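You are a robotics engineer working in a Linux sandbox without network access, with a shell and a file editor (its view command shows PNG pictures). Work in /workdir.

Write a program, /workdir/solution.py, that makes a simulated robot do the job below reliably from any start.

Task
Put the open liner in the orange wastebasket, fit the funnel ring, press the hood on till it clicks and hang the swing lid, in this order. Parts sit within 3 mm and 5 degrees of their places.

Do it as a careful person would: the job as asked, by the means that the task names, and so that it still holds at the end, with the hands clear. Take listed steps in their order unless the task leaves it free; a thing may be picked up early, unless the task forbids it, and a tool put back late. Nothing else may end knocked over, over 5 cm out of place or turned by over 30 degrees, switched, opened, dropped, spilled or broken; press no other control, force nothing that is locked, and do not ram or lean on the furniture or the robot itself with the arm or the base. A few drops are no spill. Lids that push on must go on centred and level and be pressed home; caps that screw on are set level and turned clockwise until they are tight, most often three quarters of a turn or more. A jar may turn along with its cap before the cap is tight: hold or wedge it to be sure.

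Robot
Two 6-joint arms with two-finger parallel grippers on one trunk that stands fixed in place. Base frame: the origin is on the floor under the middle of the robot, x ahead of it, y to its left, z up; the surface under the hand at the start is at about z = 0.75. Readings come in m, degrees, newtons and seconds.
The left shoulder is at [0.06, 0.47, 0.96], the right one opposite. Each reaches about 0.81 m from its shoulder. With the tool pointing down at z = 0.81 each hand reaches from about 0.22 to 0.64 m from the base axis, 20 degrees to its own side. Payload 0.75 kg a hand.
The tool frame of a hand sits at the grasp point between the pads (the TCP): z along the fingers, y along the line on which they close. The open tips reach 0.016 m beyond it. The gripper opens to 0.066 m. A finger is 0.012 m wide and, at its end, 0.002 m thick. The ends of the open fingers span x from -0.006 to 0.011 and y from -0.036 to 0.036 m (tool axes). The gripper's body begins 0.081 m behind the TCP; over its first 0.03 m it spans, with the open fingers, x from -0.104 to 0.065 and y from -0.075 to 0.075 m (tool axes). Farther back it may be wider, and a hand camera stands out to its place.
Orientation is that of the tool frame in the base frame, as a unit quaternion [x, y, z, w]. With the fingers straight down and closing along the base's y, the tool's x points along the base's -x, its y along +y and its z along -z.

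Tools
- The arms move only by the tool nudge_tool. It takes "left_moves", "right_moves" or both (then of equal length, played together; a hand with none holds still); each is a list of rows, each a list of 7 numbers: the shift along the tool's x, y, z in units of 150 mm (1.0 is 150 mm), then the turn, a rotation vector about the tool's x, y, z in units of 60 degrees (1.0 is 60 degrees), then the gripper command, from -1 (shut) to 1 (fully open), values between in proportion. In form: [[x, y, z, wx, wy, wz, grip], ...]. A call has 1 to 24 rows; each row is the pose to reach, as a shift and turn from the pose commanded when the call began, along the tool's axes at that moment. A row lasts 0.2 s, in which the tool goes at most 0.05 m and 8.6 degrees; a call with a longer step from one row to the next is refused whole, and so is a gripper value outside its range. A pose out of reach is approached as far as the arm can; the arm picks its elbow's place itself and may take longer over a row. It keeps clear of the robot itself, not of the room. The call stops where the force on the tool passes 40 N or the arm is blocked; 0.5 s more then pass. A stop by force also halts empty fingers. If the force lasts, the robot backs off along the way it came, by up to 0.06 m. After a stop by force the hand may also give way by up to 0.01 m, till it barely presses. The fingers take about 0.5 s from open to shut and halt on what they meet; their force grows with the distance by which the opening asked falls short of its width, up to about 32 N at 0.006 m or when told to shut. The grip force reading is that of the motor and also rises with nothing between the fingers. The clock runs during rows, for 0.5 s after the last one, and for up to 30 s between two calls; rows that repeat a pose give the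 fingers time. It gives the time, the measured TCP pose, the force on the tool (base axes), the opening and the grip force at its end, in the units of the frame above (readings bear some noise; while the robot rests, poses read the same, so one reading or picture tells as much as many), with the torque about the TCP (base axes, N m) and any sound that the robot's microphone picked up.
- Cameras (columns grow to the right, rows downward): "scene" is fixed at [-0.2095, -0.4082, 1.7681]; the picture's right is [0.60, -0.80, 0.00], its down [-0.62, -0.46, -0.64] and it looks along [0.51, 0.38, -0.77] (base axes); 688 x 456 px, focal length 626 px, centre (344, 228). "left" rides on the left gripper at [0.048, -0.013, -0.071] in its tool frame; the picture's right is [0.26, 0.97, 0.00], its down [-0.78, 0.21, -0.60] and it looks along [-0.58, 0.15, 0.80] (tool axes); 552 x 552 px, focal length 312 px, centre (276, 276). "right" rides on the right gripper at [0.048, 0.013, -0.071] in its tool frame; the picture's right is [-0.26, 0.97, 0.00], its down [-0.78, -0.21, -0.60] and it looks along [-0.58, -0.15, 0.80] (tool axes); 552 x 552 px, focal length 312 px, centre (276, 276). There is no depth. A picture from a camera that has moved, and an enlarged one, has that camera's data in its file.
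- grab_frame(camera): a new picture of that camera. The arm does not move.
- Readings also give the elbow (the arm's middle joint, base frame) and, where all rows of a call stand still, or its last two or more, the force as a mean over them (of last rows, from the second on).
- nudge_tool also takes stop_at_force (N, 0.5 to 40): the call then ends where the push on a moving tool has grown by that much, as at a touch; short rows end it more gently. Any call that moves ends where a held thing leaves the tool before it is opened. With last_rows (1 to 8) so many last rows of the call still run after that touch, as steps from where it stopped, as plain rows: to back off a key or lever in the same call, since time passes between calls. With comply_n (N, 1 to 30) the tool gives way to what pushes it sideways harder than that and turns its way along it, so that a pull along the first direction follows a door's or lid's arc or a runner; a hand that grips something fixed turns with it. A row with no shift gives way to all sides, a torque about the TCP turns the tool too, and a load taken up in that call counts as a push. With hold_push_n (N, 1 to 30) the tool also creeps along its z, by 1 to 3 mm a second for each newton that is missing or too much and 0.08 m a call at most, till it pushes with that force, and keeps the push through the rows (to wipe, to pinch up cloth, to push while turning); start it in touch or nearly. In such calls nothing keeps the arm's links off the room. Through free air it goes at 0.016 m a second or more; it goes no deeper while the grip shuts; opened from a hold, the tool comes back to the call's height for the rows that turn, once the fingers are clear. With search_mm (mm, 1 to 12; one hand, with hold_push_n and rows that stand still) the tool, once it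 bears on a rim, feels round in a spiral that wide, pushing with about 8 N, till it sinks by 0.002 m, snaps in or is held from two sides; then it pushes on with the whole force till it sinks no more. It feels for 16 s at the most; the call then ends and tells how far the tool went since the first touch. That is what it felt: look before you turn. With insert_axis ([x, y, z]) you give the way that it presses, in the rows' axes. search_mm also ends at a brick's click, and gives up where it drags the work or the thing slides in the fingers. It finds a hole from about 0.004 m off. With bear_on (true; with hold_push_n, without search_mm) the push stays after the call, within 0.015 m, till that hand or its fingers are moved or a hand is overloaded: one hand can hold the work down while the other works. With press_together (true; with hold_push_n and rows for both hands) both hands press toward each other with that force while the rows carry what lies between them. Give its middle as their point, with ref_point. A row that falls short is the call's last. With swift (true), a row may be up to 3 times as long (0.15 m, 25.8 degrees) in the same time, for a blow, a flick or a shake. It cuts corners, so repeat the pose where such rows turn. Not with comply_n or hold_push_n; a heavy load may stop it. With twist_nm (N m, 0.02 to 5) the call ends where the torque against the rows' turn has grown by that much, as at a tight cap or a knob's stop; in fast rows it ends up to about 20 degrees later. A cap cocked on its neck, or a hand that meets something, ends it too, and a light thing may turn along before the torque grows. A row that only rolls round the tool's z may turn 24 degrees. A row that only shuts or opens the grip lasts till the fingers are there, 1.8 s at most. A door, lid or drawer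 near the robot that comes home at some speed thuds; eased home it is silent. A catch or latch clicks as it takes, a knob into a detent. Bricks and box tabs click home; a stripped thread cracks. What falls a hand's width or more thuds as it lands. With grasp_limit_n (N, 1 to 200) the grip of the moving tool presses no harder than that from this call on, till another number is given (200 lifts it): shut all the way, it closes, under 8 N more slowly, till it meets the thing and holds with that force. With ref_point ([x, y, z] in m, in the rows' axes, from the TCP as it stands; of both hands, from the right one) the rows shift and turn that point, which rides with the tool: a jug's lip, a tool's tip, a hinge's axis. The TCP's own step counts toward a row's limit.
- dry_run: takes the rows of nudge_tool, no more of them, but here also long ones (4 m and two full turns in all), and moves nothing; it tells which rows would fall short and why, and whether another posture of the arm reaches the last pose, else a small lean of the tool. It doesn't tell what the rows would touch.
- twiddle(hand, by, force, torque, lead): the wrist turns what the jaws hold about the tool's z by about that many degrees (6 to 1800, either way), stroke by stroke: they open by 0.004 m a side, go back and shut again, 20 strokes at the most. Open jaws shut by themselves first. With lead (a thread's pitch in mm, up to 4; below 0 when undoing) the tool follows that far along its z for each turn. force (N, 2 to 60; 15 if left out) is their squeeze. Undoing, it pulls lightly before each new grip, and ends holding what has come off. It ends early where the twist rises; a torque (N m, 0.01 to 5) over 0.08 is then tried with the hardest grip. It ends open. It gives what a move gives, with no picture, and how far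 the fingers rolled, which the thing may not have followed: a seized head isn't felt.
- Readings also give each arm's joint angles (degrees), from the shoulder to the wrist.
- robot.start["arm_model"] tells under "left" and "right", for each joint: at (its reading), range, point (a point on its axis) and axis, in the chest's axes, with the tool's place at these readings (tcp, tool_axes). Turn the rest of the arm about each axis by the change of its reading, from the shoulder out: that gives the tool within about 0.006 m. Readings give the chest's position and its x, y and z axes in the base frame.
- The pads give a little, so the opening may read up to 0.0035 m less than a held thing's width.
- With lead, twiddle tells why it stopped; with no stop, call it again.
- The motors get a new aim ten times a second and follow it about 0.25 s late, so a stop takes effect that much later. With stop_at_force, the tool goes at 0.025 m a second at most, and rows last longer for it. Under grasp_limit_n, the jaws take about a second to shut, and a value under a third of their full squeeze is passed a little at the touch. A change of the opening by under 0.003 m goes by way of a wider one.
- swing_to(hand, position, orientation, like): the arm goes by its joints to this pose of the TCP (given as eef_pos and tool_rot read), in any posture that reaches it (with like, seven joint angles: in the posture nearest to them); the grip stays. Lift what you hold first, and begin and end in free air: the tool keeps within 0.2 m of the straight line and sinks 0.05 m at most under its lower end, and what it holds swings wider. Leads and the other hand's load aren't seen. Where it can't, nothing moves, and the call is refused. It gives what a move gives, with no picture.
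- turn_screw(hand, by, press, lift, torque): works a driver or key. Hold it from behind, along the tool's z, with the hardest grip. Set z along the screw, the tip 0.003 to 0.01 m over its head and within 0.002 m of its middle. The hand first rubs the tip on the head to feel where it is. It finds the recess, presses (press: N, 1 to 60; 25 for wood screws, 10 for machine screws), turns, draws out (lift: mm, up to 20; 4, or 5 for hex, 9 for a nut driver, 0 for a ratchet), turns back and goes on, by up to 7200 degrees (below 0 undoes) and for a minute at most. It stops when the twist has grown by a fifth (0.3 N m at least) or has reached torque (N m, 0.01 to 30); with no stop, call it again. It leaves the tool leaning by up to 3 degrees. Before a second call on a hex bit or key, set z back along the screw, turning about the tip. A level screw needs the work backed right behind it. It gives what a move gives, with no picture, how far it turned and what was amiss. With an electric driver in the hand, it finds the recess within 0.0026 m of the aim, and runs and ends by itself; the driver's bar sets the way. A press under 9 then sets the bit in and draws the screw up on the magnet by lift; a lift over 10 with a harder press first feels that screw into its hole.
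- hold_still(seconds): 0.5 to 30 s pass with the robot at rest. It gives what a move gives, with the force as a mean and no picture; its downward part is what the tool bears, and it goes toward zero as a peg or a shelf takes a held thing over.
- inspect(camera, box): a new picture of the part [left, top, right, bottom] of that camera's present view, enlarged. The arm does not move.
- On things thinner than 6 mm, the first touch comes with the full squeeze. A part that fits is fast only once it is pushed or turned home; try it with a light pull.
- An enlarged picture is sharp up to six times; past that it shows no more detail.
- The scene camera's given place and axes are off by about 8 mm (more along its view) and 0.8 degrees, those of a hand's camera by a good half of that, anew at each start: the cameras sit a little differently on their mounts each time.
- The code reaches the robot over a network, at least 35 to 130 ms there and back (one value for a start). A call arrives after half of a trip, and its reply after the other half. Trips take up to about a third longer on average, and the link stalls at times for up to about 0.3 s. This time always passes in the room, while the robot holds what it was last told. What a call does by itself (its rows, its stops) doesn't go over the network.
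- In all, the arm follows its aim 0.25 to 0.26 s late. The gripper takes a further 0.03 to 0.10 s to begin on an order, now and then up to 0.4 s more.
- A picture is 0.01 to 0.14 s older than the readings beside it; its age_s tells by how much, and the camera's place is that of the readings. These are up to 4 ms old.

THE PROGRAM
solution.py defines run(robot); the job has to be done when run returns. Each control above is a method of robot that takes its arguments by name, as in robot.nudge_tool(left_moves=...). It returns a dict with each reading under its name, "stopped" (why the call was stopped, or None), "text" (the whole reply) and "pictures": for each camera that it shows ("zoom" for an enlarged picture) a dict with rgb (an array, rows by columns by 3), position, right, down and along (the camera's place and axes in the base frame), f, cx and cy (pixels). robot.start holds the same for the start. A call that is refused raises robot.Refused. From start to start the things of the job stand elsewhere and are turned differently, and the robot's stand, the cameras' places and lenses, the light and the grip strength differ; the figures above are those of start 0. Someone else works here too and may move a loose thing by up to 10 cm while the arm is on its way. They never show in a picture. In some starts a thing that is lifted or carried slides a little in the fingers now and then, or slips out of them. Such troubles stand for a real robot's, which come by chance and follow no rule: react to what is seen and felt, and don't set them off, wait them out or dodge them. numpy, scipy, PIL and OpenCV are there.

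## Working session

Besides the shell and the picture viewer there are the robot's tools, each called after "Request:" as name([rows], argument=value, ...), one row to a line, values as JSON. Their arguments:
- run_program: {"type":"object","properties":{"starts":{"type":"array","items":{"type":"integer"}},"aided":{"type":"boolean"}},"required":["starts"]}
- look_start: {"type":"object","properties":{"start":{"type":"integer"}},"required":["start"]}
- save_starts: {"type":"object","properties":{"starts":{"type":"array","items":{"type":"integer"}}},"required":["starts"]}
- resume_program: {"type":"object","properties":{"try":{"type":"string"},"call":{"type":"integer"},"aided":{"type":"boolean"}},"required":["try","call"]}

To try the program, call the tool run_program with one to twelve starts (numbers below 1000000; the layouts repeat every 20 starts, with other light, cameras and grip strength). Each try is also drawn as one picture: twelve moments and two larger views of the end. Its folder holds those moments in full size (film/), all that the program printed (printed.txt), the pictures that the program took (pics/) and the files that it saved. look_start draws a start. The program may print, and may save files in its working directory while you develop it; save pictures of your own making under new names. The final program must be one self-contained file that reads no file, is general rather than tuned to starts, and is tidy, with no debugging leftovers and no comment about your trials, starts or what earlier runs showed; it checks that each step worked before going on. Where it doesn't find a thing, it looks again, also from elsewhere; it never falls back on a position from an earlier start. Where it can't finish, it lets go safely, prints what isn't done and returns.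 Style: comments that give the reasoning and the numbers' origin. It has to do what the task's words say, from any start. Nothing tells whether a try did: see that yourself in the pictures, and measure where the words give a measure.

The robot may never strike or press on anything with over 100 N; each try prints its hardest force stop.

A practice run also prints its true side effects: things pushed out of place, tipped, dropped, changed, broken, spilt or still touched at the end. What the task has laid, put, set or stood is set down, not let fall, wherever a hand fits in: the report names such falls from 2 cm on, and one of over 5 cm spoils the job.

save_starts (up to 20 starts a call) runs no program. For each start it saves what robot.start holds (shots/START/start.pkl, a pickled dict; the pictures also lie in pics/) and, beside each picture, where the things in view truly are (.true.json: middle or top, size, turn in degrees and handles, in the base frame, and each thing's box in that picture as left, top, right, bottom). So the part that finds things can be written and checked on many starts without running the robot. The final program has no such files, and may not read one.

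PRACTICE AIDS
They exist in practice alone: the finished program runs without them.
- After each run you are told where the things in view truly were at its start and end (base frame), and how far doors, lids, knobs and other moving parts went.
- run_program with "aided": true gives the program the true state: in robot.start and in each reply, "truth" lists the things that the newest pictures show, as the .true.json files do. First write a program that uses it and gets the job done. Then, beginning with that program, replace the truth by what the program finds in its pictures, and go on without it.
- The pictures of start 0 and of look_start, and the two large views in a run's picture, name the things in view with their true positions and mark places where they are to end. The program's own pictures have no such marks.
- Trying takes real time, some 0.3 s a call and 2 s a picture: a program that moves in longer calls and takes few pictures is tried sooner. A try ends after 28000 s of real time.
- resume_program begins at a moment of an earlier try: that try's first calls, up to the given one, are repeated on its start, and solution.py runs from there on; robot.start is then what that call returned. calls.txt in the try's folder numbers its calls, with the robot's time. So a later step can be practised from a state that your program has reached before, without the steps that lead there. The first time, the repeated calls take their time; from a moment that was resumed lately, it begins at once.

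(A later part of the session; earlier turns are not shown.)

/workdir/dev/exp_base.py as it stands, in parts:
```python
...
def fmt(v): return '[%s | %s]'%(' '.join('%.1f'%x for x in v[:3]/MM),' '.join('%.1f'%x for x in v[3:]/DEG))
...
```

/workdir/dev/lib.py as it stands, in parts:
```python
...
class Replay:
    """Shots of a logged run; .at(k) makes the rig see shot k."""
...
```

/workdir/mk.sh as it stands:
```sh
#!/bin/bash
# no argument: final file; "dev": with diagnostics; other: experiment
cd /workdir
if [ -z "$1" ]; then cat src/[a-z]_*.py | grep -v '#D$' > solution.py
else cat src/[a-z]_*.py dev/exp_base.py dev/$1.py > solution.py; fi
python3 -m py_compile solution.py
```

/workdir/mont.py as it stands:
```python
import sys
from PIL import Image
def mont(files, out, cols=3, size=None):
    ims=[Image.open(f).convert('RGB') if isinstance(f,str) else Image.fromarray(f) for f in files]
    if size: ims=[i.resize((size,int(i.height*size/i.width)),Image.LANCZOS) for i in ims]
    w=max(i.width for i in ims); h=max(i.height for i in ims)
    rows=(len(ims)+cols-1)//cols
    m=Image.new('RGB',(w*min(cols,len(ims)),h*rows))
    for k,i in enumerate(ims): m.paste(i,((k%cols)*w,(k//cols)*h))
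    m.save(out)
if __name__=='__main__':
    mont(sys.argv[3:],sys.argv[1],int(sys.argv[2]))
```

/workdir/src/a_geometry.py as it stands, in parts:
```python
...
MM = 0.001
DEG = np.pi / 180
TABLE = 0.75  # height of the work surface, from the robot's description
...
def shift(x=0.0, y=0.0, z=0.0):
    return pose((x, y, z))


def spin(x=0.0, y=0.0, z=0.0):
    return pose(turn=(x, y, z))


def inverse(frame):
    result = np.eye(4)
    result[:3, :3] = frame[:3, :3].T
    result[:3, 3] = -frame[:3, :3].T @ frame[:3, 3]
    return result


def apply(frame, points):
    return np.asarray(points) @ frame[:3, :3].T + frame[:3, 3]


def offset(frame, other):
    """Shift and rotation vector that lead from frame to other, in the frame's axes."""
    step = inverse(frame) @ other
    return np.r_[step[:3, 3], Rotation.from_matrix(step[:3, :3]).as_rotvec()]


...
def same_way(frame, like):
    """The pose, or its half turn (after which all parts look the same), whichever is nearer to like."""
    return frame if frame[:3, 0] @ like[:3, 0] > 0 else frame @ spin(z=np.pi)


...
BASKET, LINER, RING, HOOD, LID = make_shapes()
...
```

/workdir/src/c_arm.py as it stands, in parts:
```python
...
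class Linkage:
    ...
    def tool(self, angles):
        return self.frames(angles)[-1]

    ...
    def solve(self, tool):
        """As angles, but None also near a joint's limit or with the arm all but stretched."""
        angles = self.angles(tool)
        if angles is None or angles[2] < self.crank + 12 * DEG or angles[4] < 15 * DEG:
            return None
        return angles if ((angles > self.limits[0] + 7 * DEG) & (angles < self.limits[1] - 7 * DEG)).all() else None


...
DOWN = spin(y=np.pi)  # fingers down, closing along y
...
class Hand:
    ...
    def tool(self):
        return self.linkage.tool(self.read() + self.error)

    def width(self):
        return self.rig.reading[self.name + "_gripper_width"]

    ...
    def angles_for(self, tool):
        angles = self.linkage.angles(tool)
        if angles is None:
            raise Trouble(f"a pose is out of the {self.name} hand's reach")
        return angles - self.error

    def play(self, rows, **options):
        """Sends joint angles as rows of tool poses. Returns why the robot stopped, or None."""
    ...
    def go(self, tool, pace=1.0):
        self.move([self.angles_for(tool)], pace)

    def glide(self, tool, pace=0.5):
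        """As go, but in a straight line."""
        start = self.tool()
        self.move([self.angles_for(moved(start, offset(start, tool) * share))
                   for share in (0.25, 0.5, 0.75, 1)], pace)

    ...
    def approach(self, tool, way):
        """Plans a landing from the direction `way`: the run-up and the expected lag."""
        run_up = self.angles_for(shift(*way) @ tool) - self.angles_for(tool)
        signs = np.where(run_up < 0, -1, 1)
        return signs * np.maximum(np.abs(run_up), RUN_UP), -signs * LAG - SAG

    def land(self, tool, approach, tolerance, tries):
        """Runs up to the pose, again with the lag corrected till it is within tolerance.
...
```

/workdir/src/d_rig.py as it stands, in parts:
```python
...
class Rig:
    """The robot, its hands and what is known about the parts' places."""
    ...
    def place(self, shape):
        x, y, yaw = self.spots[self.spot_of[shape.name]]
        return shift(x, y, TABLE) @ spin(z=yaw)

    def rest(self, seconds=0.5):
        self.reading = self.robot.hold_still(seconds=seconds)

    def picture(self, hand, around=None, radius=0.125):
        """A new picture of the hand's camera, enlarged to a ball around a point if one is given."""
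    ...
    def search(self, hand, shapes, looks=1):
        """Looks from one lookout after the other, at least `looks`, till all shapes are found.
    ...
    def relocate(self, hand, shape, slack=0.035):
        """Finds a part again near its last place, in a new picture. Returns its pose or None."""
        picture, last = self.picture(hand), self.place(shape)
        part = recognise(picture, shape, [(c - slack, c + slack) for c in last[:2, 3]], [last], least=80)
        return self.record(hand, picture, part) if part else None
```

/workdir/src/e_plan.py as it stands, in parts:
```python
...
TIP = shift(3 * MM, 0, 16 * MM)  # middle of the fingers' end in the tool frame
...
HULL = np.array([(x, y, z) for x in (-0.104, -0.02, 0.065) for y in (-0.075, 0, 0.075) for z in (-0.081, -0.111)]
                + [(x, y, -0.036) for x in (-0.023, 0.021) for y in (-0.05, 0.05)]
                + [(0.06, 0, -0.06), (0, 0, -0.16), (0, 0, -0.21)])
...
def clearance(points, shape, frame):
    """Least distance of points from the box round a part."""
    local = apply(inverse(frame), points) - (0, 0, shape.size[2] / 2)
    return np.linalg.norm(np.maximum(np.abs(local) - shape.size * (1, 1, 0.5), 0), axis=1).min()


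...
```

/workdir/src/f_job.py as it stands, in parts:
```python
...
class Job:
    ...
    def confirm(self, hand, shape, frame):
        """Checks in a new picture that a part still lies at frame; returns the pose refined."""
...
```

```bash
cd /workdir; for r in runs/011_start0 runs/012*; do ls -l --time-style=full-iso $r/ | awk '{print $7,$9}' | tr '\n' ' '; echo; done; cd dev; python3 - <<'EOF'
from lib import *
for run in ('012_start0','012_start16'):
  R=Replay(run)
  for i in range(len(R.log)-9,len(R.log)):
    n,kw,r=R.log[i]
    if 'right_eef_pos' in r: print(i,n,r['time_s'],r['right_eef_pos'],r['right_gripper_width'],r['right_grasp_force'],r['right_contact_force'],[ (t['centre'],t['yaw'],t['tilt']) for t in r.get('truth',[]) if t['name']=='funnel ring'],r['stopped'])
mont([list(R.shots[k][2]['pictures'].values())[0]['rgb'] for k in (-3,-2,-1)],'/workdir/v/m.png',3,size=500)
EOF
```

```text
  00:00:00.000000000 calls.txt 05:57:01.665154525 film 00:00:00.000000000 film.png 05:56:31.309155889 log.pkl 05:56:27.479142719 pics 05:56:31.317155888 printed.txt 05:45:55.158931946 solution.py 
  00:00:00.000000000 calls.txt 06:11:51.697114555 film 00:00:00.000000000 film.png 06:11:10.185116419 log.pkl 06:10:47.911338865 pics 06:11:10.185116419 printed.txt 06:04:33.773687086 solution.py 
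  00:00:00.000000000 calls.txt 06:11:36.753115226 film 00:00:00.000000000 film.png 06:10:58.057116964 log.pkl 06:10:55.925246003 pics 06:10:58.057116964 printed.txt 06:04:36.652902008 solution.py 
60 nudge_tool 129.1 [0.2983, -0.2226, 0.806] 0.0411 0.1 [0.4, -0.7, 2.3] [([0.328, -0.165, 0.762], 64.0, 0)] None
62 nudge_tool 131.6 [0.2983, -0.2269, 0.7836] 0.0411 0.0 [-1.2, -0.1, 1.2] [([0.328, -0.165, 0.762], 64.0, 0)] None
63 nudge_tool 134.0 [0.2976, -0.2254, 0.7832] 0.0411 0.0 [-0.8, 1.1, 1.7] [([0.328, -0.165, 0.762], 64.0, 0)] None
64 nudge_tool 136.4 [0.2964, -0.227, 0.7814] 0.0411 0.1 [1.0, 2.0, 2.5] [([0.328, -0.165, 0.762], 64.0, 0)] None
66 nudge_tool 138.1 [0.2967, -0.2274, 0.7814] 0.0135 31.9 [-1.8, -1.3, 4.3] [([0.328, -0.165, 0.762], 65.0, 0)] None
67 nudge_tool 141.3 [0.2929, -0.2297, 0.9556] 0.0081 32.3 [-1.4, -0.2, -4.3] [([0.323, -0.176, 0.907], 64.0, 24)] None
68 nudge_tool 144.3 [0.3905, -0.0517, 0.9598] 0.0018 31.4 [-7.2, -11.4, -2.1] [([0.397, -0.062, 0.876], -60.0, 92)] None
63 nudge_tool 126.0 [0.3168, -0.1984, 0.7845] 0.0132 32.5 [1.0, 2.2, 6.4] [([0.382, -0.216, 0.762], 165.0, 0)] None
64 nudge_tool 129.2 [0.313, -0.2002, 0.9558] 0.0077 31.7 [-0.6, 0.5, -4.8] [([0.382, -0.219, 0.928], 165.0, 1)] None
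65 nudge_tool 133.7 [0.285, -0.0263, 0.963] 0.0077 31.9 [-6.0, -10.4, -2.5] [([0.325, 0.033, 0.93], -124.0, 3)] None
66 nudge_tool 134.4 [0.2774, -0.0195, 0.9492] 0.0077 31.6 [3.6, 5.7, 2.9] [([0.317, 0.041, 0.918], -123.0, 2)] None
67 nudge_tool 136.8 [0.2834, -0.0224, 0.9318] 0.0077 31.1 [-0.2, 1.9, 3.0] [([0.324, 0.037, 0.9], -123.0, 2)] None
68 hold_still 137.9 [0.2834, -0.0224, 0.9311] 0.0077 32.0 [0.7, 2.1, 2.8] [([0.324, 0.037, 0.899], -123.0, 2)] None
```

View /workdir/v/m.png

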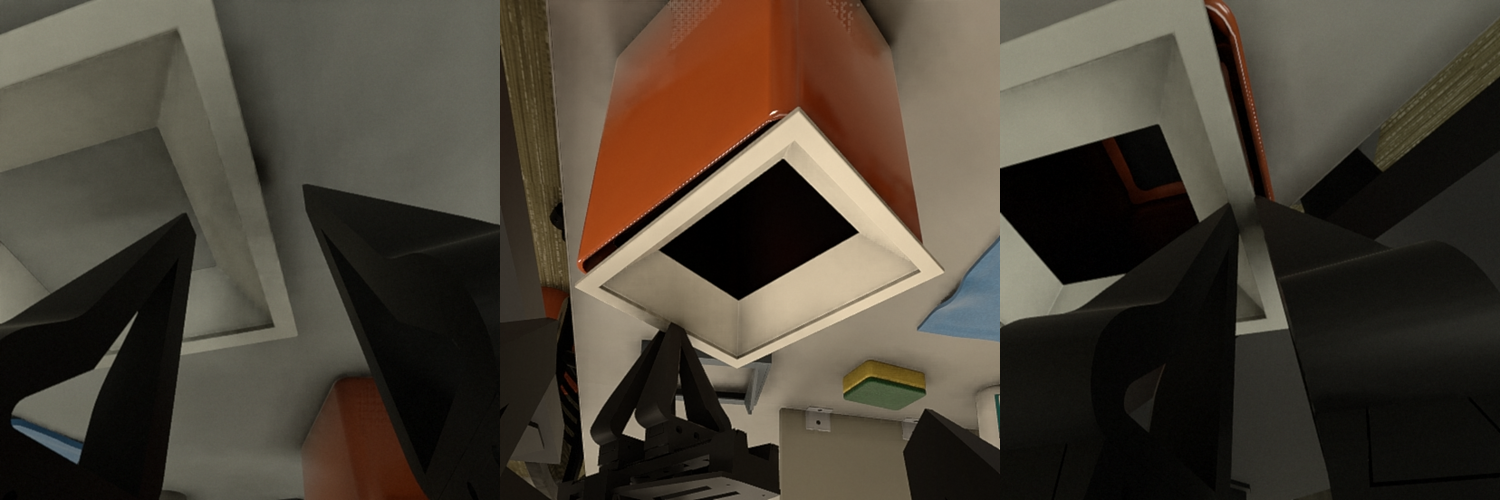

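```bash
cd /workdir; cat > dev/exp7.py <<'EOF'
def T(rig,name='funnel ring'):
    t=[t for t in rig.reading['truth'] if t['name']==name][0]; return t
def main(robot):
    rig = Rig(robot); hand=rig.right; obs=rig.left
    x=T(rig)['centre'][0] if any(t['name']=='funnel ring' for t in robot.start['truth']) else 0
    rig.search(hand,[RING,HOOD],looks=2)
    x=rig.place(RING)[0,3]
    sets={0.328:[(0,5,0),(0,5,16),(16,6,0)],0.381:[(25,7,0),(35,9,0),(45,14,0)],0.372:[(16,6,24),(30,8,24),(8,5,0)],0.405:[(22,6,10),(40,12,20),(55,10,0)]}
    var=sets[min(sets,key=lambda k:abs(k-x))]
    src=rig.place(RING)
    for phi,depth,psi in var:
        best=None
        for q,(h,half) in enumerate([(58.1,0),(70.6,90),(58.1,180),(70.6,270)]):
          for flip in (0,np.pi):
           for sg in (1,-1):
            grip=spin(z=half*DEG)@shift(0,h*MM,23.75*MM)@spin(x=-phi*DEG)@spin(z=flip)@DOWN@spin(y=sg*psi*DEG)@shift(z=depth*MM)@inverse(TIP)
            a=hand.linkage.solve(src@grip)
            if a is None or hand.linkage.solve(shift(z=.15)@src@grip) is None: continue
            hull=apply(src@grip,HULL); room=min(hull[:,2].min()-TABLE,clearance(hull,HOOD,rig.place(HOOD)))
            c=-min(room,.03)*100+max(0,hull[:,1].max()-src[1,3]-.08)*30+abs(a[3])*.3+abs(a[5])*.05+max(0,hull[:,0].max()-src[0,3]-.08)*30
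            if best is None or c<best[0]: best=(c,grip,h)
        grip=best[1]; print('== phi,depth,psi',phi,depth,psi,best[2],round(best[0],1))
        hand.opening=.035
        hand.go(shift(z=.11)@src@grip)
        p=rig.relocate(hand,RING); src=same_way(p,src) if p is not None else src
        hand.glide(src@grip@shift(z=-.025))
        job=Job.__new__(Job); job.rig=rig
        src=job.confirm(hand,RING,src)
        ap=hand.approach(src@grip,-.01*(src@grip)[:3,2]); ap[0][[0,3,4,5]]*=.4
        hand.land(src@grip,ap,1.0*MM,3); src=job.confirm(hand,RING,src)
        print(' landed',fmt(offset(src,hand.tool()@inverse(grip))))
        hand.grip(0); t0=T(rig); z0=hand.tool()[2,3]
        def rep(tag):
            t=T(rig); print(' ',tag,'w %.1f'%(hand.width()/MM),'tool dz %.1f'%((hand.tool()[2,3]-z0)/MM),'ring dz %.0f'%((t['centre'][2]-t0['centre'][2])/MM),'tilt',t['tilt'],'yaw',t['yaw']-t0['yaw'])
        rep('shut')
        start=hand.tool()
        for dz in (.012,.02): hand.glide(shift(z=dz)@start,.04); rep('creep')
        hand.glide(shift(z=.1)@start); rep('up')
        rig.rest(6); rep('6s')
        a=hand.aim; b=hand.angles_for(shift(z=.13)@start)
        hand.play([b,a,b,a,b,a,a]); rep('shake')
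        rig.picture(hand)
        hand.glide(shift(z=.015)@start); hand.glide(shift(z=-.002)@start,.1); hand.grip(.035); hand.glide(start@shift(z=-.03)); hand.glide(shift(z=.11)@start)
EOF
./mk.sh exp7
```

```text
(no output)
```

Request:
run_program(starts=[0,16,4,2], aided=true)

```text
start 0: the program crashed; ended at 27 s after 12 calls; force stops 0; side effects: none; picture: runs/013_start0/film.png
truly, at the start (base frame, m): open liner middle [0.32, 0.205, 0.808]; desk bin top [0.395, 0.02, 0.754], turned -90.0 degrees; funnel ring middle [0.328, -0.165, 0.762], turned 64.0 degrees; swing lid middle [0.278, 0.473, 0.772], turned -10.0 degrees; basket hood middle [0.351, -0.373, 0.778], turned -87.0 degrees; orange wastebasket middle [0.395, 0.02, 0.825], turned -90.0 degrees; paper cup middle [0.62, 0.12, 0.806], turned -90.0 degrees; spare bin bag middle [0.562, 0.276, 0.757]
truly, at the end (base frame, m): open liner middle [0.32, 0.205, 0.808]; desk bin top [0.395, 0.02, 0.754], turned -90.0 degrees; funnel ring middle [0.408, -0.175, 0.762], turned 62.0 degrees; swing lid middle [0.278, 0.473, 0.772], turned -10.0 degrees; basket hood middle [0.351, -0.373, 0.778], turned -87.0 degrees; orange wastebasket middle [0.395, 0.02, 0.825], turned -90.0 degrees; sponge middle [0.6, -0.34, 0.766]; basket leaflet middle [0.466, 0.596, 0.857], turned -87.0 degrees; cleaning cloth middle [0.7, -0.082, 0.753], its own corners [[0.562, 0.038, 0.753], [0.58, -0.218, 0.753], [0.837, -0.202, 0.754], [0.821, 0.056, 0.755]], 100% lying open
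  seen right funnel ring 0 [-0.0 0.0 0.2 | -0.0 0.2 -0.0]
  seen right hood 1 [0.0 0.0 1.4 | -0.2 -0.1 -0.0]
  seen right funnel ring 0 [-0.4 -0.3 -2.2 | 0.1 0.2 0.0]
  seen right hood 1 [0.5 -0.1 1.2 | 0.6 0.0 -0.0]
== phi,depth,psi 0 5 0 70.6 -2.0
  confirm 0.08/238 [1.8 -0.0 -0.8 | -0.1 0.3 0.1]
cpu 5
Traceback (most recent call last):
  File "solution.py", line 1227, in run
    try: main(robot)
         ~~~~^^^^^^^
  File "solution.py", line 1264, in main
    src=job.confirm(hand,RING,src)
  File "solution.py", line 1038, in confirm
    raise Trouble(f"the {shape.name} has been moved")
<run_path>.Trouble: the funnel ring has been moved

start 16: the program crashed; ended at 101 s after 53 calls; force stops 0; side effects: none; picture: runs/013_start16/film.png
truly, at the start (base frame, m): open liner middle [0.32, 0.205, 0.808]; desk bin top [0.32, 0.033, 0.754], turned 56.0 degrees; funnel ring middle [0.381, -0.215, 0.762], turned 166.0 degrees; swing lid middle [0.296, 0.324, 0.772], turned 1.0 degrees; basket hood middle [0.364, -0.389, 0.778], turned 6.0 degrees; orange wastebasket middle [0.32, 0.033, 0.825], turned 56.0 degrees; paper cup middle [0.62, 0.12, 0.806], turned -90.0 degrees
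truly, at the end (base frame, m): open liner middle [0.32, 0.205, 0.808]; desk bin top [0.32, 0.033, 0.754], turned 56.0 degrees; funnel ring middle [0.385, -0.206, 0.762], turned 165.0 degrees; swing lid middle [0.296, 0.324, 0.772], turned 1.0 degrees; basket hood middle [0.364, -0.389, 0.778], turned 6.0 degrees; orange wastebasket middle [0.32, 0.033, 0.825], turned 56.0 degrees; sponge middle [0.6, -0.34, 0.766]; basket leaflet middle [0.422, 0.571, 0.857], turned -99.0 degrees; cleaning cloth middle [0.7, -0.082, 0.753], its own corners [[0.562, 0.038, 0.753], [0.58, -0.218, 0.753], [0.837, -0.202, 0.754], [0.821, 0.056, 0.755]], 100% lying open
  seen right funnel ring 0 [0.0 0.0 0.2 | 0.0 -0.1 0.0]
  seen right hood 1 [-0.0 -0.0 0.7 | 0.5 -2.9 -0.0]
  seen right funnel ring 0 [0.0 0.3 0.1 | 0.1 -0.3 0.1]
  seen right hood 1 [-0.1 0.4 2.7 | 0.4 0.6 -0.0]
== phi,depth,psi 25 7 0 70.6 -0.5
  seen right funnel ring 0 [-0.1 0.1 -0.6 | -0.3 -0.4 0.1]
  confirm 0.95/349 [0.2 0.1 0.4 | 0.0 0.0 0.1]
  confirm 0.96/276 [0.2 -0.1 -0.2 | 0.0 -0.1 0.1]
 landed [-0.9 0.5 0.4 | -0.2 0.1 -0.2]
  shut w 7.9 tool dz 0.0 ring dz 0 tilt 0 yaw 0.0
  creep w 7.9 tool dz 7.1 ring dz 3 tilt 4 yaw 0.0
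  creep w 7.7 tool dz 14.5 ring dz 9 tilt 4 yaw 0.0
  up w 4.6 tool dz 92.1 ring dz 47 tilt 44 yaw 1.0
  6s w 4.6 tool dz 94.2 ring dz 49 tilt 45 yaw 1.0
  shake w 4.6 tool dz 105.3 ring dz 60 tilt 45 yaw 3.0
== phi,depth,psi 35 9 0 70.6 -1.6
  confirm 0.55/317 [-0.3 2.4 0.0 | -0.0 0.1 -1.0]
  confirm 0.62/258 [-0.1 0.9 0.1 | 0.2 0.0 -0.2]
 landed [-0.8 0.4 0.2 | -0.2 -0.1 0.0]
  shut w 7.0 tool dz 0.0 ring dz 0 tilt 1 yaw 0.0
  creep w 6.8 tool dz 9.2 ring dz 4 tilt 5 yaw 0.0
  creep w 6.6 tool dz 17.1 ring dz 7 tilt 9 yaw 0.0
  up w 4.8 tool dz 93.8 ring dz 64 tilt 27 yaw 0.0
  6s w 4.6 tool dz 96.3 ring dz 66 tilt 27 yaw 0.0
  shake w 4.6 tool dz 105.2 ring dz 75 tilt 27 yaw 1.0
== phi,depth,psi 45 14 0 70.6 0.0
  confirm 0.53/349 [-1.5 -3.1 -0.5 | -0.1 0.2 0.7]
cpu 6
Traceback (most recent call last):
  File "solution.py", line 1227, in run
    try: main(robot)
         ~~~~^^^^^^^
  File "solution.py", line 1264, in main
    src=job.confirm(hand,RING,src)
  File "solution.py", line 1038, in confirm
    raise Trouble(f"the {shape.name} has been moved")
<run_path>.Trouble: the funnel ring has been moved

start 4: the program crashed; ended at 23 s after 11 calls; force stops 0; side effects: none; picture: runs/013_start4/film.png
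truly, at the start (base frame, m): open liner middle [0.37, 0.105, 0.808]; desk bin top [0.433, -0.065, 0.754], turned 178.0 degrees; funnel ring middle [0.366, -0.226, 0.762], turned 178.0 degrees; swing lid middle [0.341, 0.304, 0.772], turned 94.0 degrees; basket hood middle [0.383, -0.398, 0.778], turned -19.0 degrees; orange wastebasket middle [0.433, -0.065, 0.825], turned 178.0 degrees; spare bin bag middle [0.612, 0.176, 0.757]; paper cup middle [0.67, 0.02, 0.806], turned -90.0 degrees; sponge middle [0.65, -0.44, 0.766]
truly, at the end (base frame, m): open liner middle [0.37, 0.105, 0.808]; desk bin top [0.433, -0.065, 0.754], turned 178.0 degrees; funnel ring middle [0.441, -0.224, 0.762], turned 178.0 degrees; swing lid middle [0.341, 0.304, 0.772], turned 94.0 degrees; basket hood middle [0.383, -0.398, 0.778], turned -19.0 degrees; orange wastebasket middle [0.433, -0.065, 0.825], turned 178.0 degrees; basket leaflet middle [0.517, 0.477, 0.857], turned -80.0 degrees; sponge middle [0.65, -0.44, 0.766]; paper cup middle [0.67, 0.02, 0.806], turned -90.0 degrees
  seen right funnel ring 0 [-0.0 -0.0 0.1 | -0.1 0.0 -0.0]
  seen right hood 1 [0.0 0.0 3.0 | -0.6 -0.3 -0.0]
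  seen right funnel ring 0 [-0.0 -0.1 -1.0 | -0.1 -0.2 0.0]
  seen right hood 1 [-0.2 -0.1 0.4 | -0.2 0.4 0.1]
== phi,depth,psi 16 6 24 70.6 -0.7
  seen right funnel ring 0 [-0.1 -0.5 -1.0 | -0.0 0.1 0.1]
  confirm 0.20/329 [2.4 3.9 -0.3 | -0.0 -0.4 0.1]
cpu 5
Traceback (most recent call last):
  File "solution.py", line 1227, in run
    try: main(robot)
         ~~~~^^^^^^^
  File "solution.py", line 1264, in main
    src=job.confirm(hand,RING,src)
  File "solution.py", line 1038, in confirm
    raise Trouble(f"the {shape.name} has been moved")
<run_path>.Trouble: the funnel ring has been moved

start 2: the program ran to its end; ended at 144 s after 71 calls; force stops 0; side effects: none; picture: runs/013_start2/film.png
truly, at the start (base frame, m): open liner middle [0.37, 0.155, 0.808]; funnel ring middle [0.405, -0.25, 0.762], turned -119.0 degrees; swing lid middle [0.414, 0.287, 0.772], turned -8.0 degrees; basket hood middle [0.413, -0.466, 0.778], turned 66.0 degrees; orange wastebasket middle [0.445, -0.03, 0.825], turned -90.0 degrees; paper cup middle [0.67, 0.07, 0.806], turned -90.0 degrees; spare bin bag middle [0.612, 0.226, 0.757]; sponge middle [0.65, -0.39, 0.766]
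truly, at the end (base frame, m): open liner middle [0.37, 0.155, 0.808]; funnel ring middle [0.412, -0.239, 0.762], turned -121.0 degrees; swing lid middle [0.414, 0.287, 0.772], turned -8.0 degrees; basket hood middle [0.413, -0.466, 0.778], turned 66.0 degrees; orange wastebasket middle [0.445, -0.03, 0.825], turned -90.0 degrees; sponge middle [0.65, -0.39, 0.766]; basket leaflet middle [0.524, 0.526, 0.857], turned -88.0 degrees; cleaning cloth middle [0.75, -0.132, 0.753], its own corners [[0.612, -0.012, 0.753], [0.63, -0.268, 0.753], [0.887, -0.252, 0.754], [0.871, 0.006, 0.755]], 100% lying open
truly, parts that move: spray bottle trigger turns from 0 (shut) to 20 (open) degrees: -0 at the start, -0 to -0 on the way, -0 at the end
  seen right funnel ring 0 [-0.0 0.0 -1.0 | -0.1 -0.6 -0.0]
  seen right hood 1 [-0.0 0.1 5.7 | -0.8 2.2 -0.0]
  seen right funnel ring 0 [1.2 0.2 -0.8 | -0.3 1.4 -0.3]
  seen right hood 1 [-0.9 0.5 1.6 | -0.8 1.1 -0.2]
== phi,depth,psi 22 6 10 58.1 -0.3
  seen right funnel ring 0 [0.9 0.1 -3.0 | -0.2 0.4 0.1]
  confirm 0.96/313 [-1.3 0.3 1.6 | 0.4 -0.2 0.0]
  confirm 0.94/270 [-0.3 0.4 0.5 | 0.2 -0.0 0.1]
 landed [-0.0 -0.9 -0.5 | -0.1 0.1 0.1]
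  shut w 8.5 tool dz 0.0 ring dz 0 tilt 0 yaw 0.0
  creep w 8.2 tool dz 6.6 ring dz 3 tilt 4 yaw 0.0
  creep w 7.8 tool dz 15.0 ring dz 11 tilt 5 yaw 0.0
  up w 7.8 tool dz 92.3 ring dz 89 tilt 5 yaw 0.0
  6s w 7.8 tool dz 94.1 ring dz 90 tilt 5 yaw 0.0
  shake w 7.8 tool dz 103.0 ring dz 99 tilt 6 yaw 0.0
== phi,depth,psi 40 12 20 58.1 0.6
  seen right funnel ring 0 [3.6 -0.4 -2.5 | 0.6 0.6 -0.1]
  confirm 0.93/334 [-1.3 -1.9 1.1 | 0.1 0.0 -0.3]
  confirm 0.95/290 [-0.0 0.4 0.6 | 0.2 0.1 0.1]
 landed [-0.5 -0.6 -1.1 | 0.1 -0.3 -0.0]
  shut w 6.8 tool dz 0.0 ring dz 0 tilt 1 yaw 0.0
  creep w 6.1 tool dz 9.9 ring dz 4 tilt 5 yaw -1.0
  creep w 5.8 tool dz 18.6 ring dz 7 tilt 11 yaw -1.0
  up w 5.1 tool dz 94.7 ring dz 78 tilt 17 yaw -1.0
  6s w 5.1 tool dz 96.2 ring dz 79 tilt 18 yaw -1.0
  shake w 5.1 tool dz 104.6 ring dz 88 tilt 18 yaw -1.0
== phi,depth,psi 55 10 0 70.6 0.7
  seen right funnel ring 0 [2.7 0.8 -3.3 | 0.3 0.9 -2.7]
  confirm 0.97/337 [0.4 0.3 1.6 | 0.3 0.3 0.3]
  confirm 0.96/292 [0.2 -0.1 1.0 | -0.0 0.1 0.2]
 landed [-0.1 -0.2 -0.9 | -0.3 -0.1 -0.2]
  shut w 5.1 tool dz 0.0 ring dz 0 tilt 0 yaw 0.0
  creep w 4.8 tool dz 10.1 ring dz 5 tilt 4 yaw 0.0
  creep w 4.8 tool dz 18.2 ring dz 14 tilt 4 yaw 0.0
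  up w 4.8 tool dz 97.4 ring dz 94 tilt 4 yaw 1.0
  6s w 4.8 tool dz 97.7 ring dz 95 tilt 4 yaw 1.0
  shake w 4.8 tool dz 104.8 ring dz 102 tilt 4 yaw 0.0
cpu 7
```

```bash
cd /workdir; for r in runs/013*; do echo $r $(stat -c %y $r/solution.py $r/log.pkl | cut -c12-19); grep -v '^  seen\|confirm' $r/printed.txt | cut -c1-170; done
```

```text
runs/013_start0 06:15:13 06:16:08
== phi,depth,psi 0 5 0 70.6 -2.0
cpu 5
Traceback (most recent call last):
  File "solution.py", line 1227, in run
    try: main(robot)
         ~~~~^^^^^^^
  File "solution.py", line 1264, in main
    raise Trouble(f"the {shape.name} has been moved")
<run_path>.Trouble: the funnel ring has been moved
runs/013_start16 06:15:15 06:18:50
== phi,depth,psi 25 7 0 70.6 -0.5
 landed [-0.9 0.5 0.4 | -0.2 0.1 -0.2]
  shut w 7.9 tool dz 0.0 ring dz 0 tilt 0 yaw 0.0
  creep w 7.9 tool dz 7.1 ring dz 3 tilt 4 yaw 0.0
  creep w 7.7 tool dz 14.5 ring dz 9 tilt 4 yaw 0.0
  up w 4.6 tool dz 92.1 ring dz 47 tilt 44 yaw 1.0
  6s w 4.6 tool dz 94.2 ring dz 49 tilt 45 yaw 1.0
  shake w 4.6 tool dz 105.3 ring dz 60 tilt 45 yaw 3.0
== phi,depth,psi 35 9 0 70.6 -1.6
 landed [-0.8 0.4 0.2 | -0.2 -0.1 0.0]
  shut w 7.0 tool dz 0.0 ring dz 0 tilt 1 yaw 0.0
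  creep w 6.8 tool dz 9.2 ring dz 4 tilt 5 yaw 0.0
  creep w 6.6 tool dz 17.1 ring dz 7 tilt 9 yaw 0.0
  up w 4.8 tool dz 93.8 ring dz 64 tilt 27 yaw 0.0
  6s w 4.6 tool dz 96.3 ring dz 66 tilt 27 yaw 0.0
  shake w 4.6 tool dz 105.2 ring dz 75 tilt 27 yaw 1.0
== phi,depth,psi 45 14 0 70.6 0.0
cpu 6
Traceback (most recent call last):
  File "solution.py", line 1227, in run
    try: main(robot)
         ~~~~^^^^^^^
  File "solution.py", line 1264, in main
    raise Trouble(f"the {shape.name} has been moved")
<run_path>.Trouble: the funnel ring has been moved
runs/013_start2 06:15:14 06:20:12
== phi,depth,psi 22 6 10 58.1 -0.3
 landed [-0.0 -0.9 -0.5 | -0.1 0.1 0.1]
  shut w 8.5 tool dz 0.0 ring dz 0 tilt 0 yaw 0.0
  creep w 8.2 tool dz 6.6 ring dz 3 tilt 4 yaw 0.0
  creep w 7.8 tool dz 15.0 ring dz 11 tilt 5 yaw 0.0
  up w 7.8 tool dz 92.3 ring dz 89 tilt 5 yaw 0.0
  6s w 7.8 tool dz 94.1 ring dz 90 tilt 5 yaw 0.0
  shake w 7.8 tool dz 103.0 ring dz 99 tilt 6 yaw 0.0
== phi,depth,psi 40 12 20 58.1 0.6
 landed [-0.5 -0.6 -1.1 | 0.1 -0.3 -0.0]
  shut w 6.8 tool dz 0.0 ring dz 0 tilt 1 yaw 0.0
  creep w 6.1 tool dz 9.9 ring dz 4 tilt 5 yaw -1.0
  creep w 5.8 tool dz 18.6 ring dz 7 tilt 11 yaw -1.0
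  up w 5.1 tool dz 94.7 ring dz 78 tilt 17 yaw -1.0
  6s w 5.1 tool dz 96.2 ring dz 79 tilt 18 yaw -1.0
  shake w 5.1 tool dz 104.6 ring dz 88 tilt 18 yaw -1.0
== phi,depth,psi 55 10 0 70.6 0.7
 landed [-0.1 -0.2 -0.9 | -0.3 -0.1 -0.2]
  shut w 5.1 tool dz 0.0 ring dz 0 tilt 0 yaw 0.0
  creep w 4.8 tool dz 10.1 ring dz 5 tilt 4 yaw 0.0
  creep w 4.8 tool dz 18.2 ring dz 14 tilt 4 yaw 0.0
  up w 4.8 tool dz 97.4 ring dz 94 tilt 4 yaw 1.0
  6s w 4.8 tool dz 97.7 ring dz 95 tilt 4 yaw 1.0
  shake w 4.8 tool dz 104.8 ring dz 102 tilt 4 yaw 0.0
cpu 7
runs/013_start4 06:15:16 06:16:02
== phi,depth,psi 16 6 24 70.6 -0.7
cpu 5
Traceback (most recent call last):
  File "solution.py", line 1227, in run
    try: main(robot)
         ~~~~^^^^^^^
  File "solution.py", line 1264, in main
    raise Trouble(f"the {shape.name} has been moved")
<run_path>.Trouble: the funnel ring has been moved
```

```bash
cd /workdir; ls; wc -l src/*.py; cat mk.sh; cat src/a_geometry.py
```

```text
__pycache__
dev
mk.sh
mont.py
pics
runs
shots
solution.py
src
start0
v
  213 src/a_geometry.py
  280 src/b_vision.py
  189 src/c_arm.py
  122 src/d_rig.py
  133 src/e_plan.py
  271 src/f_job.py
 1208 total
#!/bin/bash
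# no argument: final file; "dev": with diagnostics; other: experiment
cd /workdir
if [ -z "$1" ]; then cat src/[a-z]_*.py | grep -v '#D$' > solution.py
else cat src/[a-z]_*.py dev/exp_base.py dev/$1.py > solution.py; fi
python3 -m py_compile solution.py
import collections
import itertools

import cv2
import numpy as np
from scipy.spatial.transform import Rotation

MM = 0.001
DEG = np.pi / 180
TABLE = 0.75  # height of the work surface, from the robot's description
HANDS = ("left", "right")


# ---------------------------------------------------------------- rigid motions

def pose(position=(0, 0, 0), turn=(0, 0, 0)):
    """4 x 4 pose from a position and a rotation vector."""
    result = np.eye(4)
    result[:3, :3] = Rotation.from_rotvec(turn).as_matrix()
    result[:3, 3] = position
    return result


def shift(x=0.0, y=0.0, z=0.0):
    return pose((x, y, z))


def spin(x=0.0, y=0.0, z=0.0):
    return pose(turn=(x, y, z))


def inverse(frame):
    result = np.eye(4)
    result[:3, :3] = frame[:3, :3].T
    result[:3, 3] = -frame[:3, :3].T @ frame[:3, 3]
    return result


def apply(frame, points):
    return np.asarray(points) @ frame[:3, :3].T + frame[:3, 3]


def offset(frame, other):
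    """Shift and rotation vector that lead from frame to other, in the frame's axes."""
    step = inverse(frame) @ other
    return np.r_[step[:3, 3], Rotation.from_matrix(step[:3, :3]).as_rotvec()]


def moved(frame, step):
    """The reverse of offset."""
    return frame @ pose(step[:3], step[3:])


def from_axes(x, y, z, position):
    """Pose from axes that are rounded, hence not quite square to each other."""
    return pose(position, Rotation.from_matrix(np.c_[x, y, z]).as_rotvec())


def heading(frame):
    return np.arctan2(frame[1, 0], frame[0, 0])


def same_way(frame, like):
    """The pose, or its half turn (after which all parts look the same), whichever is nearer to like."""
    return frame if frame[:3, 0] @ like[:3, 0] > 0 else frame @ spin(z=np.pi)


def about(point, turn):
    """A turn by a rotation vector about a point."""
    return pose(point, turn) @ shift(*-np.asarray(point))


def unit(vectors):
    return vectors / np.maximum(np.linalg.norm(vectors, axis=-1, keepdims=True), 1e-12)


def dot(a, b):
    return (a * b).sum(-1)


# ---------------------------------------------------------------- shapes

def outline(half_x, half_y, z, radius=0):
    """Level rectangle, with rounded corners if a radius is given."""
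    points = []
    for k, (sx, sy) in enumerate(((1, 1), (-1, 1), (-1, -1), (1, -1))):
        for angle in np.linspace(k, k + 1, 5 if radius else 1) * np.pi / 2:
            points.append((sx * (half_x - radius) + radius * np.cos(angle),
                           sy * (half_y - radius) + radius * np.sin(angle), z))
    return points


def skin(*loops):
    """Triangles that join each closed loop to the next."""
    return [triangle for a, b in zip(loops, loops[1:]) for i in range(len(a))
            for triangle in ((a[i - 1], a[i], b[i]), (a[i - 1], b[i], b[i - 1]))]


def cap(loop):
    return [(loop[0], a, b) for a, b in zip(loop[1:], loop[2:])]


def slab(x0, x1, top, bottom):
    """Prism along x; top and bottom give the y >= 0 half of its symmetric section."""
    top, bottom = ([(-y, z) for y, z in half[::-1] if y > 0] + half for half in (top, bottom))
    ends = [[(x, y, z) for y, z in top + bottom[::-1]] for x in (x0, x1)]
    return skin(*ends) + [triangle for e in ends for i in range(len(top) - 1)
                          for triangle in cap([e[i], e[i + 1], e[-2 - i], e[-1 - i]])]


def rod(x0, x1, z, radius):
    ends = [[(x, radius * np.cos(a), z + radius * np.sin(a))
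             for a in np.arange(14) * np.pi / 7] for x in (x0, x1)]
    return skin(*ends) + cap(ends[1])


def behind(triangles, eye, points):
    """Which points have a triangle between them and the eye."""
    rays, corners = points - eye, triangles - eye
    sides = np.cross(corners, np.roll(corners, -1, 1))
    volume = dot(sides[:, 0], corners[:, 2])
    a, b, c = (rays @ (sides[:, k] * np.sign(volume)[:, None]).T for k in range(3))
    # A point's own faces must not count, so the last 0.4 mm of the ray are left out.
    reach = 1 - 0.4 * MM / np.linalg.norm(rays, axis=1, keepdims=True)
    return ((a > 0) & (b > 0) & (c > 0) & (np.abs(volume) < (a + b + c) * reach)).any(1)


class Shape:
    """A part's surface and points every 3 mm along its edges.

    The origin is the middle of the part's foot, x runs along its long side. `painted` are the
    faces that show the part's colour from above; `slack` is how far the real part may differ.
    """

    def __init__(self, name, colour, triangles, painted=None, slack=0.6 * MM):
        self.name, self.colour, self.slack = name, colour, slack
        self.triangles = triangles
        self.painted = triangles if painted is None else painted
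        self.size = np.abs(triangles).max((0, 1))
        wings = {}
        for triangle in triangles.round(7):
            for k in range(3):
                ends = tuple(sorted(map(tuple, (triangle[k - 2], triangle[k - 1]))))
                wings.setdefault(ends, []).append(triangle[k])
        samples = []
        for (a, b), tips in wings.items():
            a, span = np.array(a), np.subtract(b, a)
            along, tips = unit(span), np.array([tips[0], tips[-1]]) - a
            faces = unit(tips - np.outer(tips @ along, along))
            count = int(np.linalg.norm(span) / (3 * MM) + 0.5)
            if faces[0] @ faces[1] > -0.995:
                samples += [(a + span * (i + 0.5) / count, along, *faces) for i in range(count)]
        self.points, self.along, self.face_a, self.face_b = np.array(samples).transpose(1, 0, 2)
        # The facets of something rounded show as an edge only on the contour.
        self.sharp = dot(self.face_a, self.face_b) > -0.75

    def visible(self, eye):
        """Indices of the edge points seen from eye, and which of them lie on a contour."""
        across = np.cross(self.along, self.points - eye)
        contour = dot(across, self.face_a) * dot(across, self.face_b) > 0
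        index = np.flatnonzero(contour | self.sharp)
        index = index[~behind(self.triangles, eye, self.points[index])]
        return index, contour[index]


def make_shapes():
    """The five parts. The sizes (mm) were measured by fitting these forms to enlarged pictures."""
    foot, floor = outline(67.3, 54.5, 0, 7), outline(65, 52.5, 4, 5)
    rim = [outline(73.75 + out, 61.25 + out, 148.75 + up, 7.25 + out)
           for out, up in 1.25 * np.array([(np.cos(a), np.sin(a)) for a in np.linspace(0, np.pi, 6)])]
    basket = cap(foot) + cap(floor) + skin(foot, *rim, floor)
    foot = outline(58, 45.5, 0, 6)
    liner = cap(foot) + skin(foot, outline(59, 46.5, 132, 6))
    section = [outline(*corner) for corner in (
        (75, 62.5, 25), (66.2, 53.7, 25), (66.2, 53.7, 22.5), (67.3, 54.8, 22.49),
        (44.5, 32.3, 0.8), (46.4, 34.4, 0), (69.3, 56.8, 22.5), (75, 62.5, 22.5))]
    ring, flange = skin(*section, section[0]), skin(*section[:2])
    section = [outline(*corner) for corner in (
        (79, 66.5, 0), (78.6, 66.2, 18), (59.2, 49.5, 18), (59.2, 49.5, 15.5),
        (76, 63.5, 15.5), (76, 63.5, 0))]
    gable = [(3.1, 46.3), (3.11, 51), (7.8, 56.8), (55.5, 18.01)]
    hood = skin(*section, section[0])
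    lid = (slab(-58.2, 58.2, [(0, 30.8), (46, 2.6)], [(0, 27), (44.8, 0)])
           + slab(-21.6, 21.6, [(2.7, 44.2)], [(2.7, 29)]))
    for side in (1, -1):
        hood += slab(side * 59.3, side * 64.2, gable, [(y, 18) for y, _ in gable])
        lid += rod(side * 58.2, side * 68, 28.9, 2.4)
    basket, liner, ring, flange, hood, lid = (np.array(faces) * MM for faces in (basket, liner, ring, flange, hood, lid))
    return (Shape("wastebasket", "orange", basket), Shape("liner", "black", liner, slack=1.8 * MM),
            Shape("funnel ring", "white", ring, flange), Shape("hood", "slate", hood),
            Shape("swing lid", "orange", lid))


BASKET, LINER, RING, HOOD, LID = make_shapes()

# A finger's outline as its own camera sees it, in the tool frame with y counted from the
# pad: the back, the end and the front edge. Triangulated from pictures at several openings.
FINGER_EDGES = np.array([[(15.4, 16.4, -18), (9.1, 2.1, 14)],
                         [(7.6, 0.4, 16), (-0.9, 0.4, 16)],
                         [(-3.1, 0.7, 11), (-15.6, 4.1, -25)]]) * MM


def gripper_surface(opening):
    """Triangles that wrap the fingers and the hand a little generously, in the tool frame."""
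    def section(x0, x1, y0, y1, z):
        return [(x0, y0, z), (x1, y0, z), (x1, y1, z), (x0, y1, z)]

    finger = [section(-3.5, 10, -0.7, 3, 17.3), section(-15.5, 17, 0, 18.5, -18),
              section(-23, 21, 0, 32, -36), section(-34, 21, 0, 42, -72)]
    finger = np.array(skin(*finger) + cap(finger[0])) + (0, opening / 2 / MM, 0)
    body = [section(-34, 21, -75, 75, -72), section(-45, 30, -75, 75, -115),
            section(-30, 30, -30, 30, -116), section(-30, 30, -30, 30, -220)]
    return np.concatenate([finger, finger * (1, -1, 1), skin(*body) + cap(body[0])]) * MM
```

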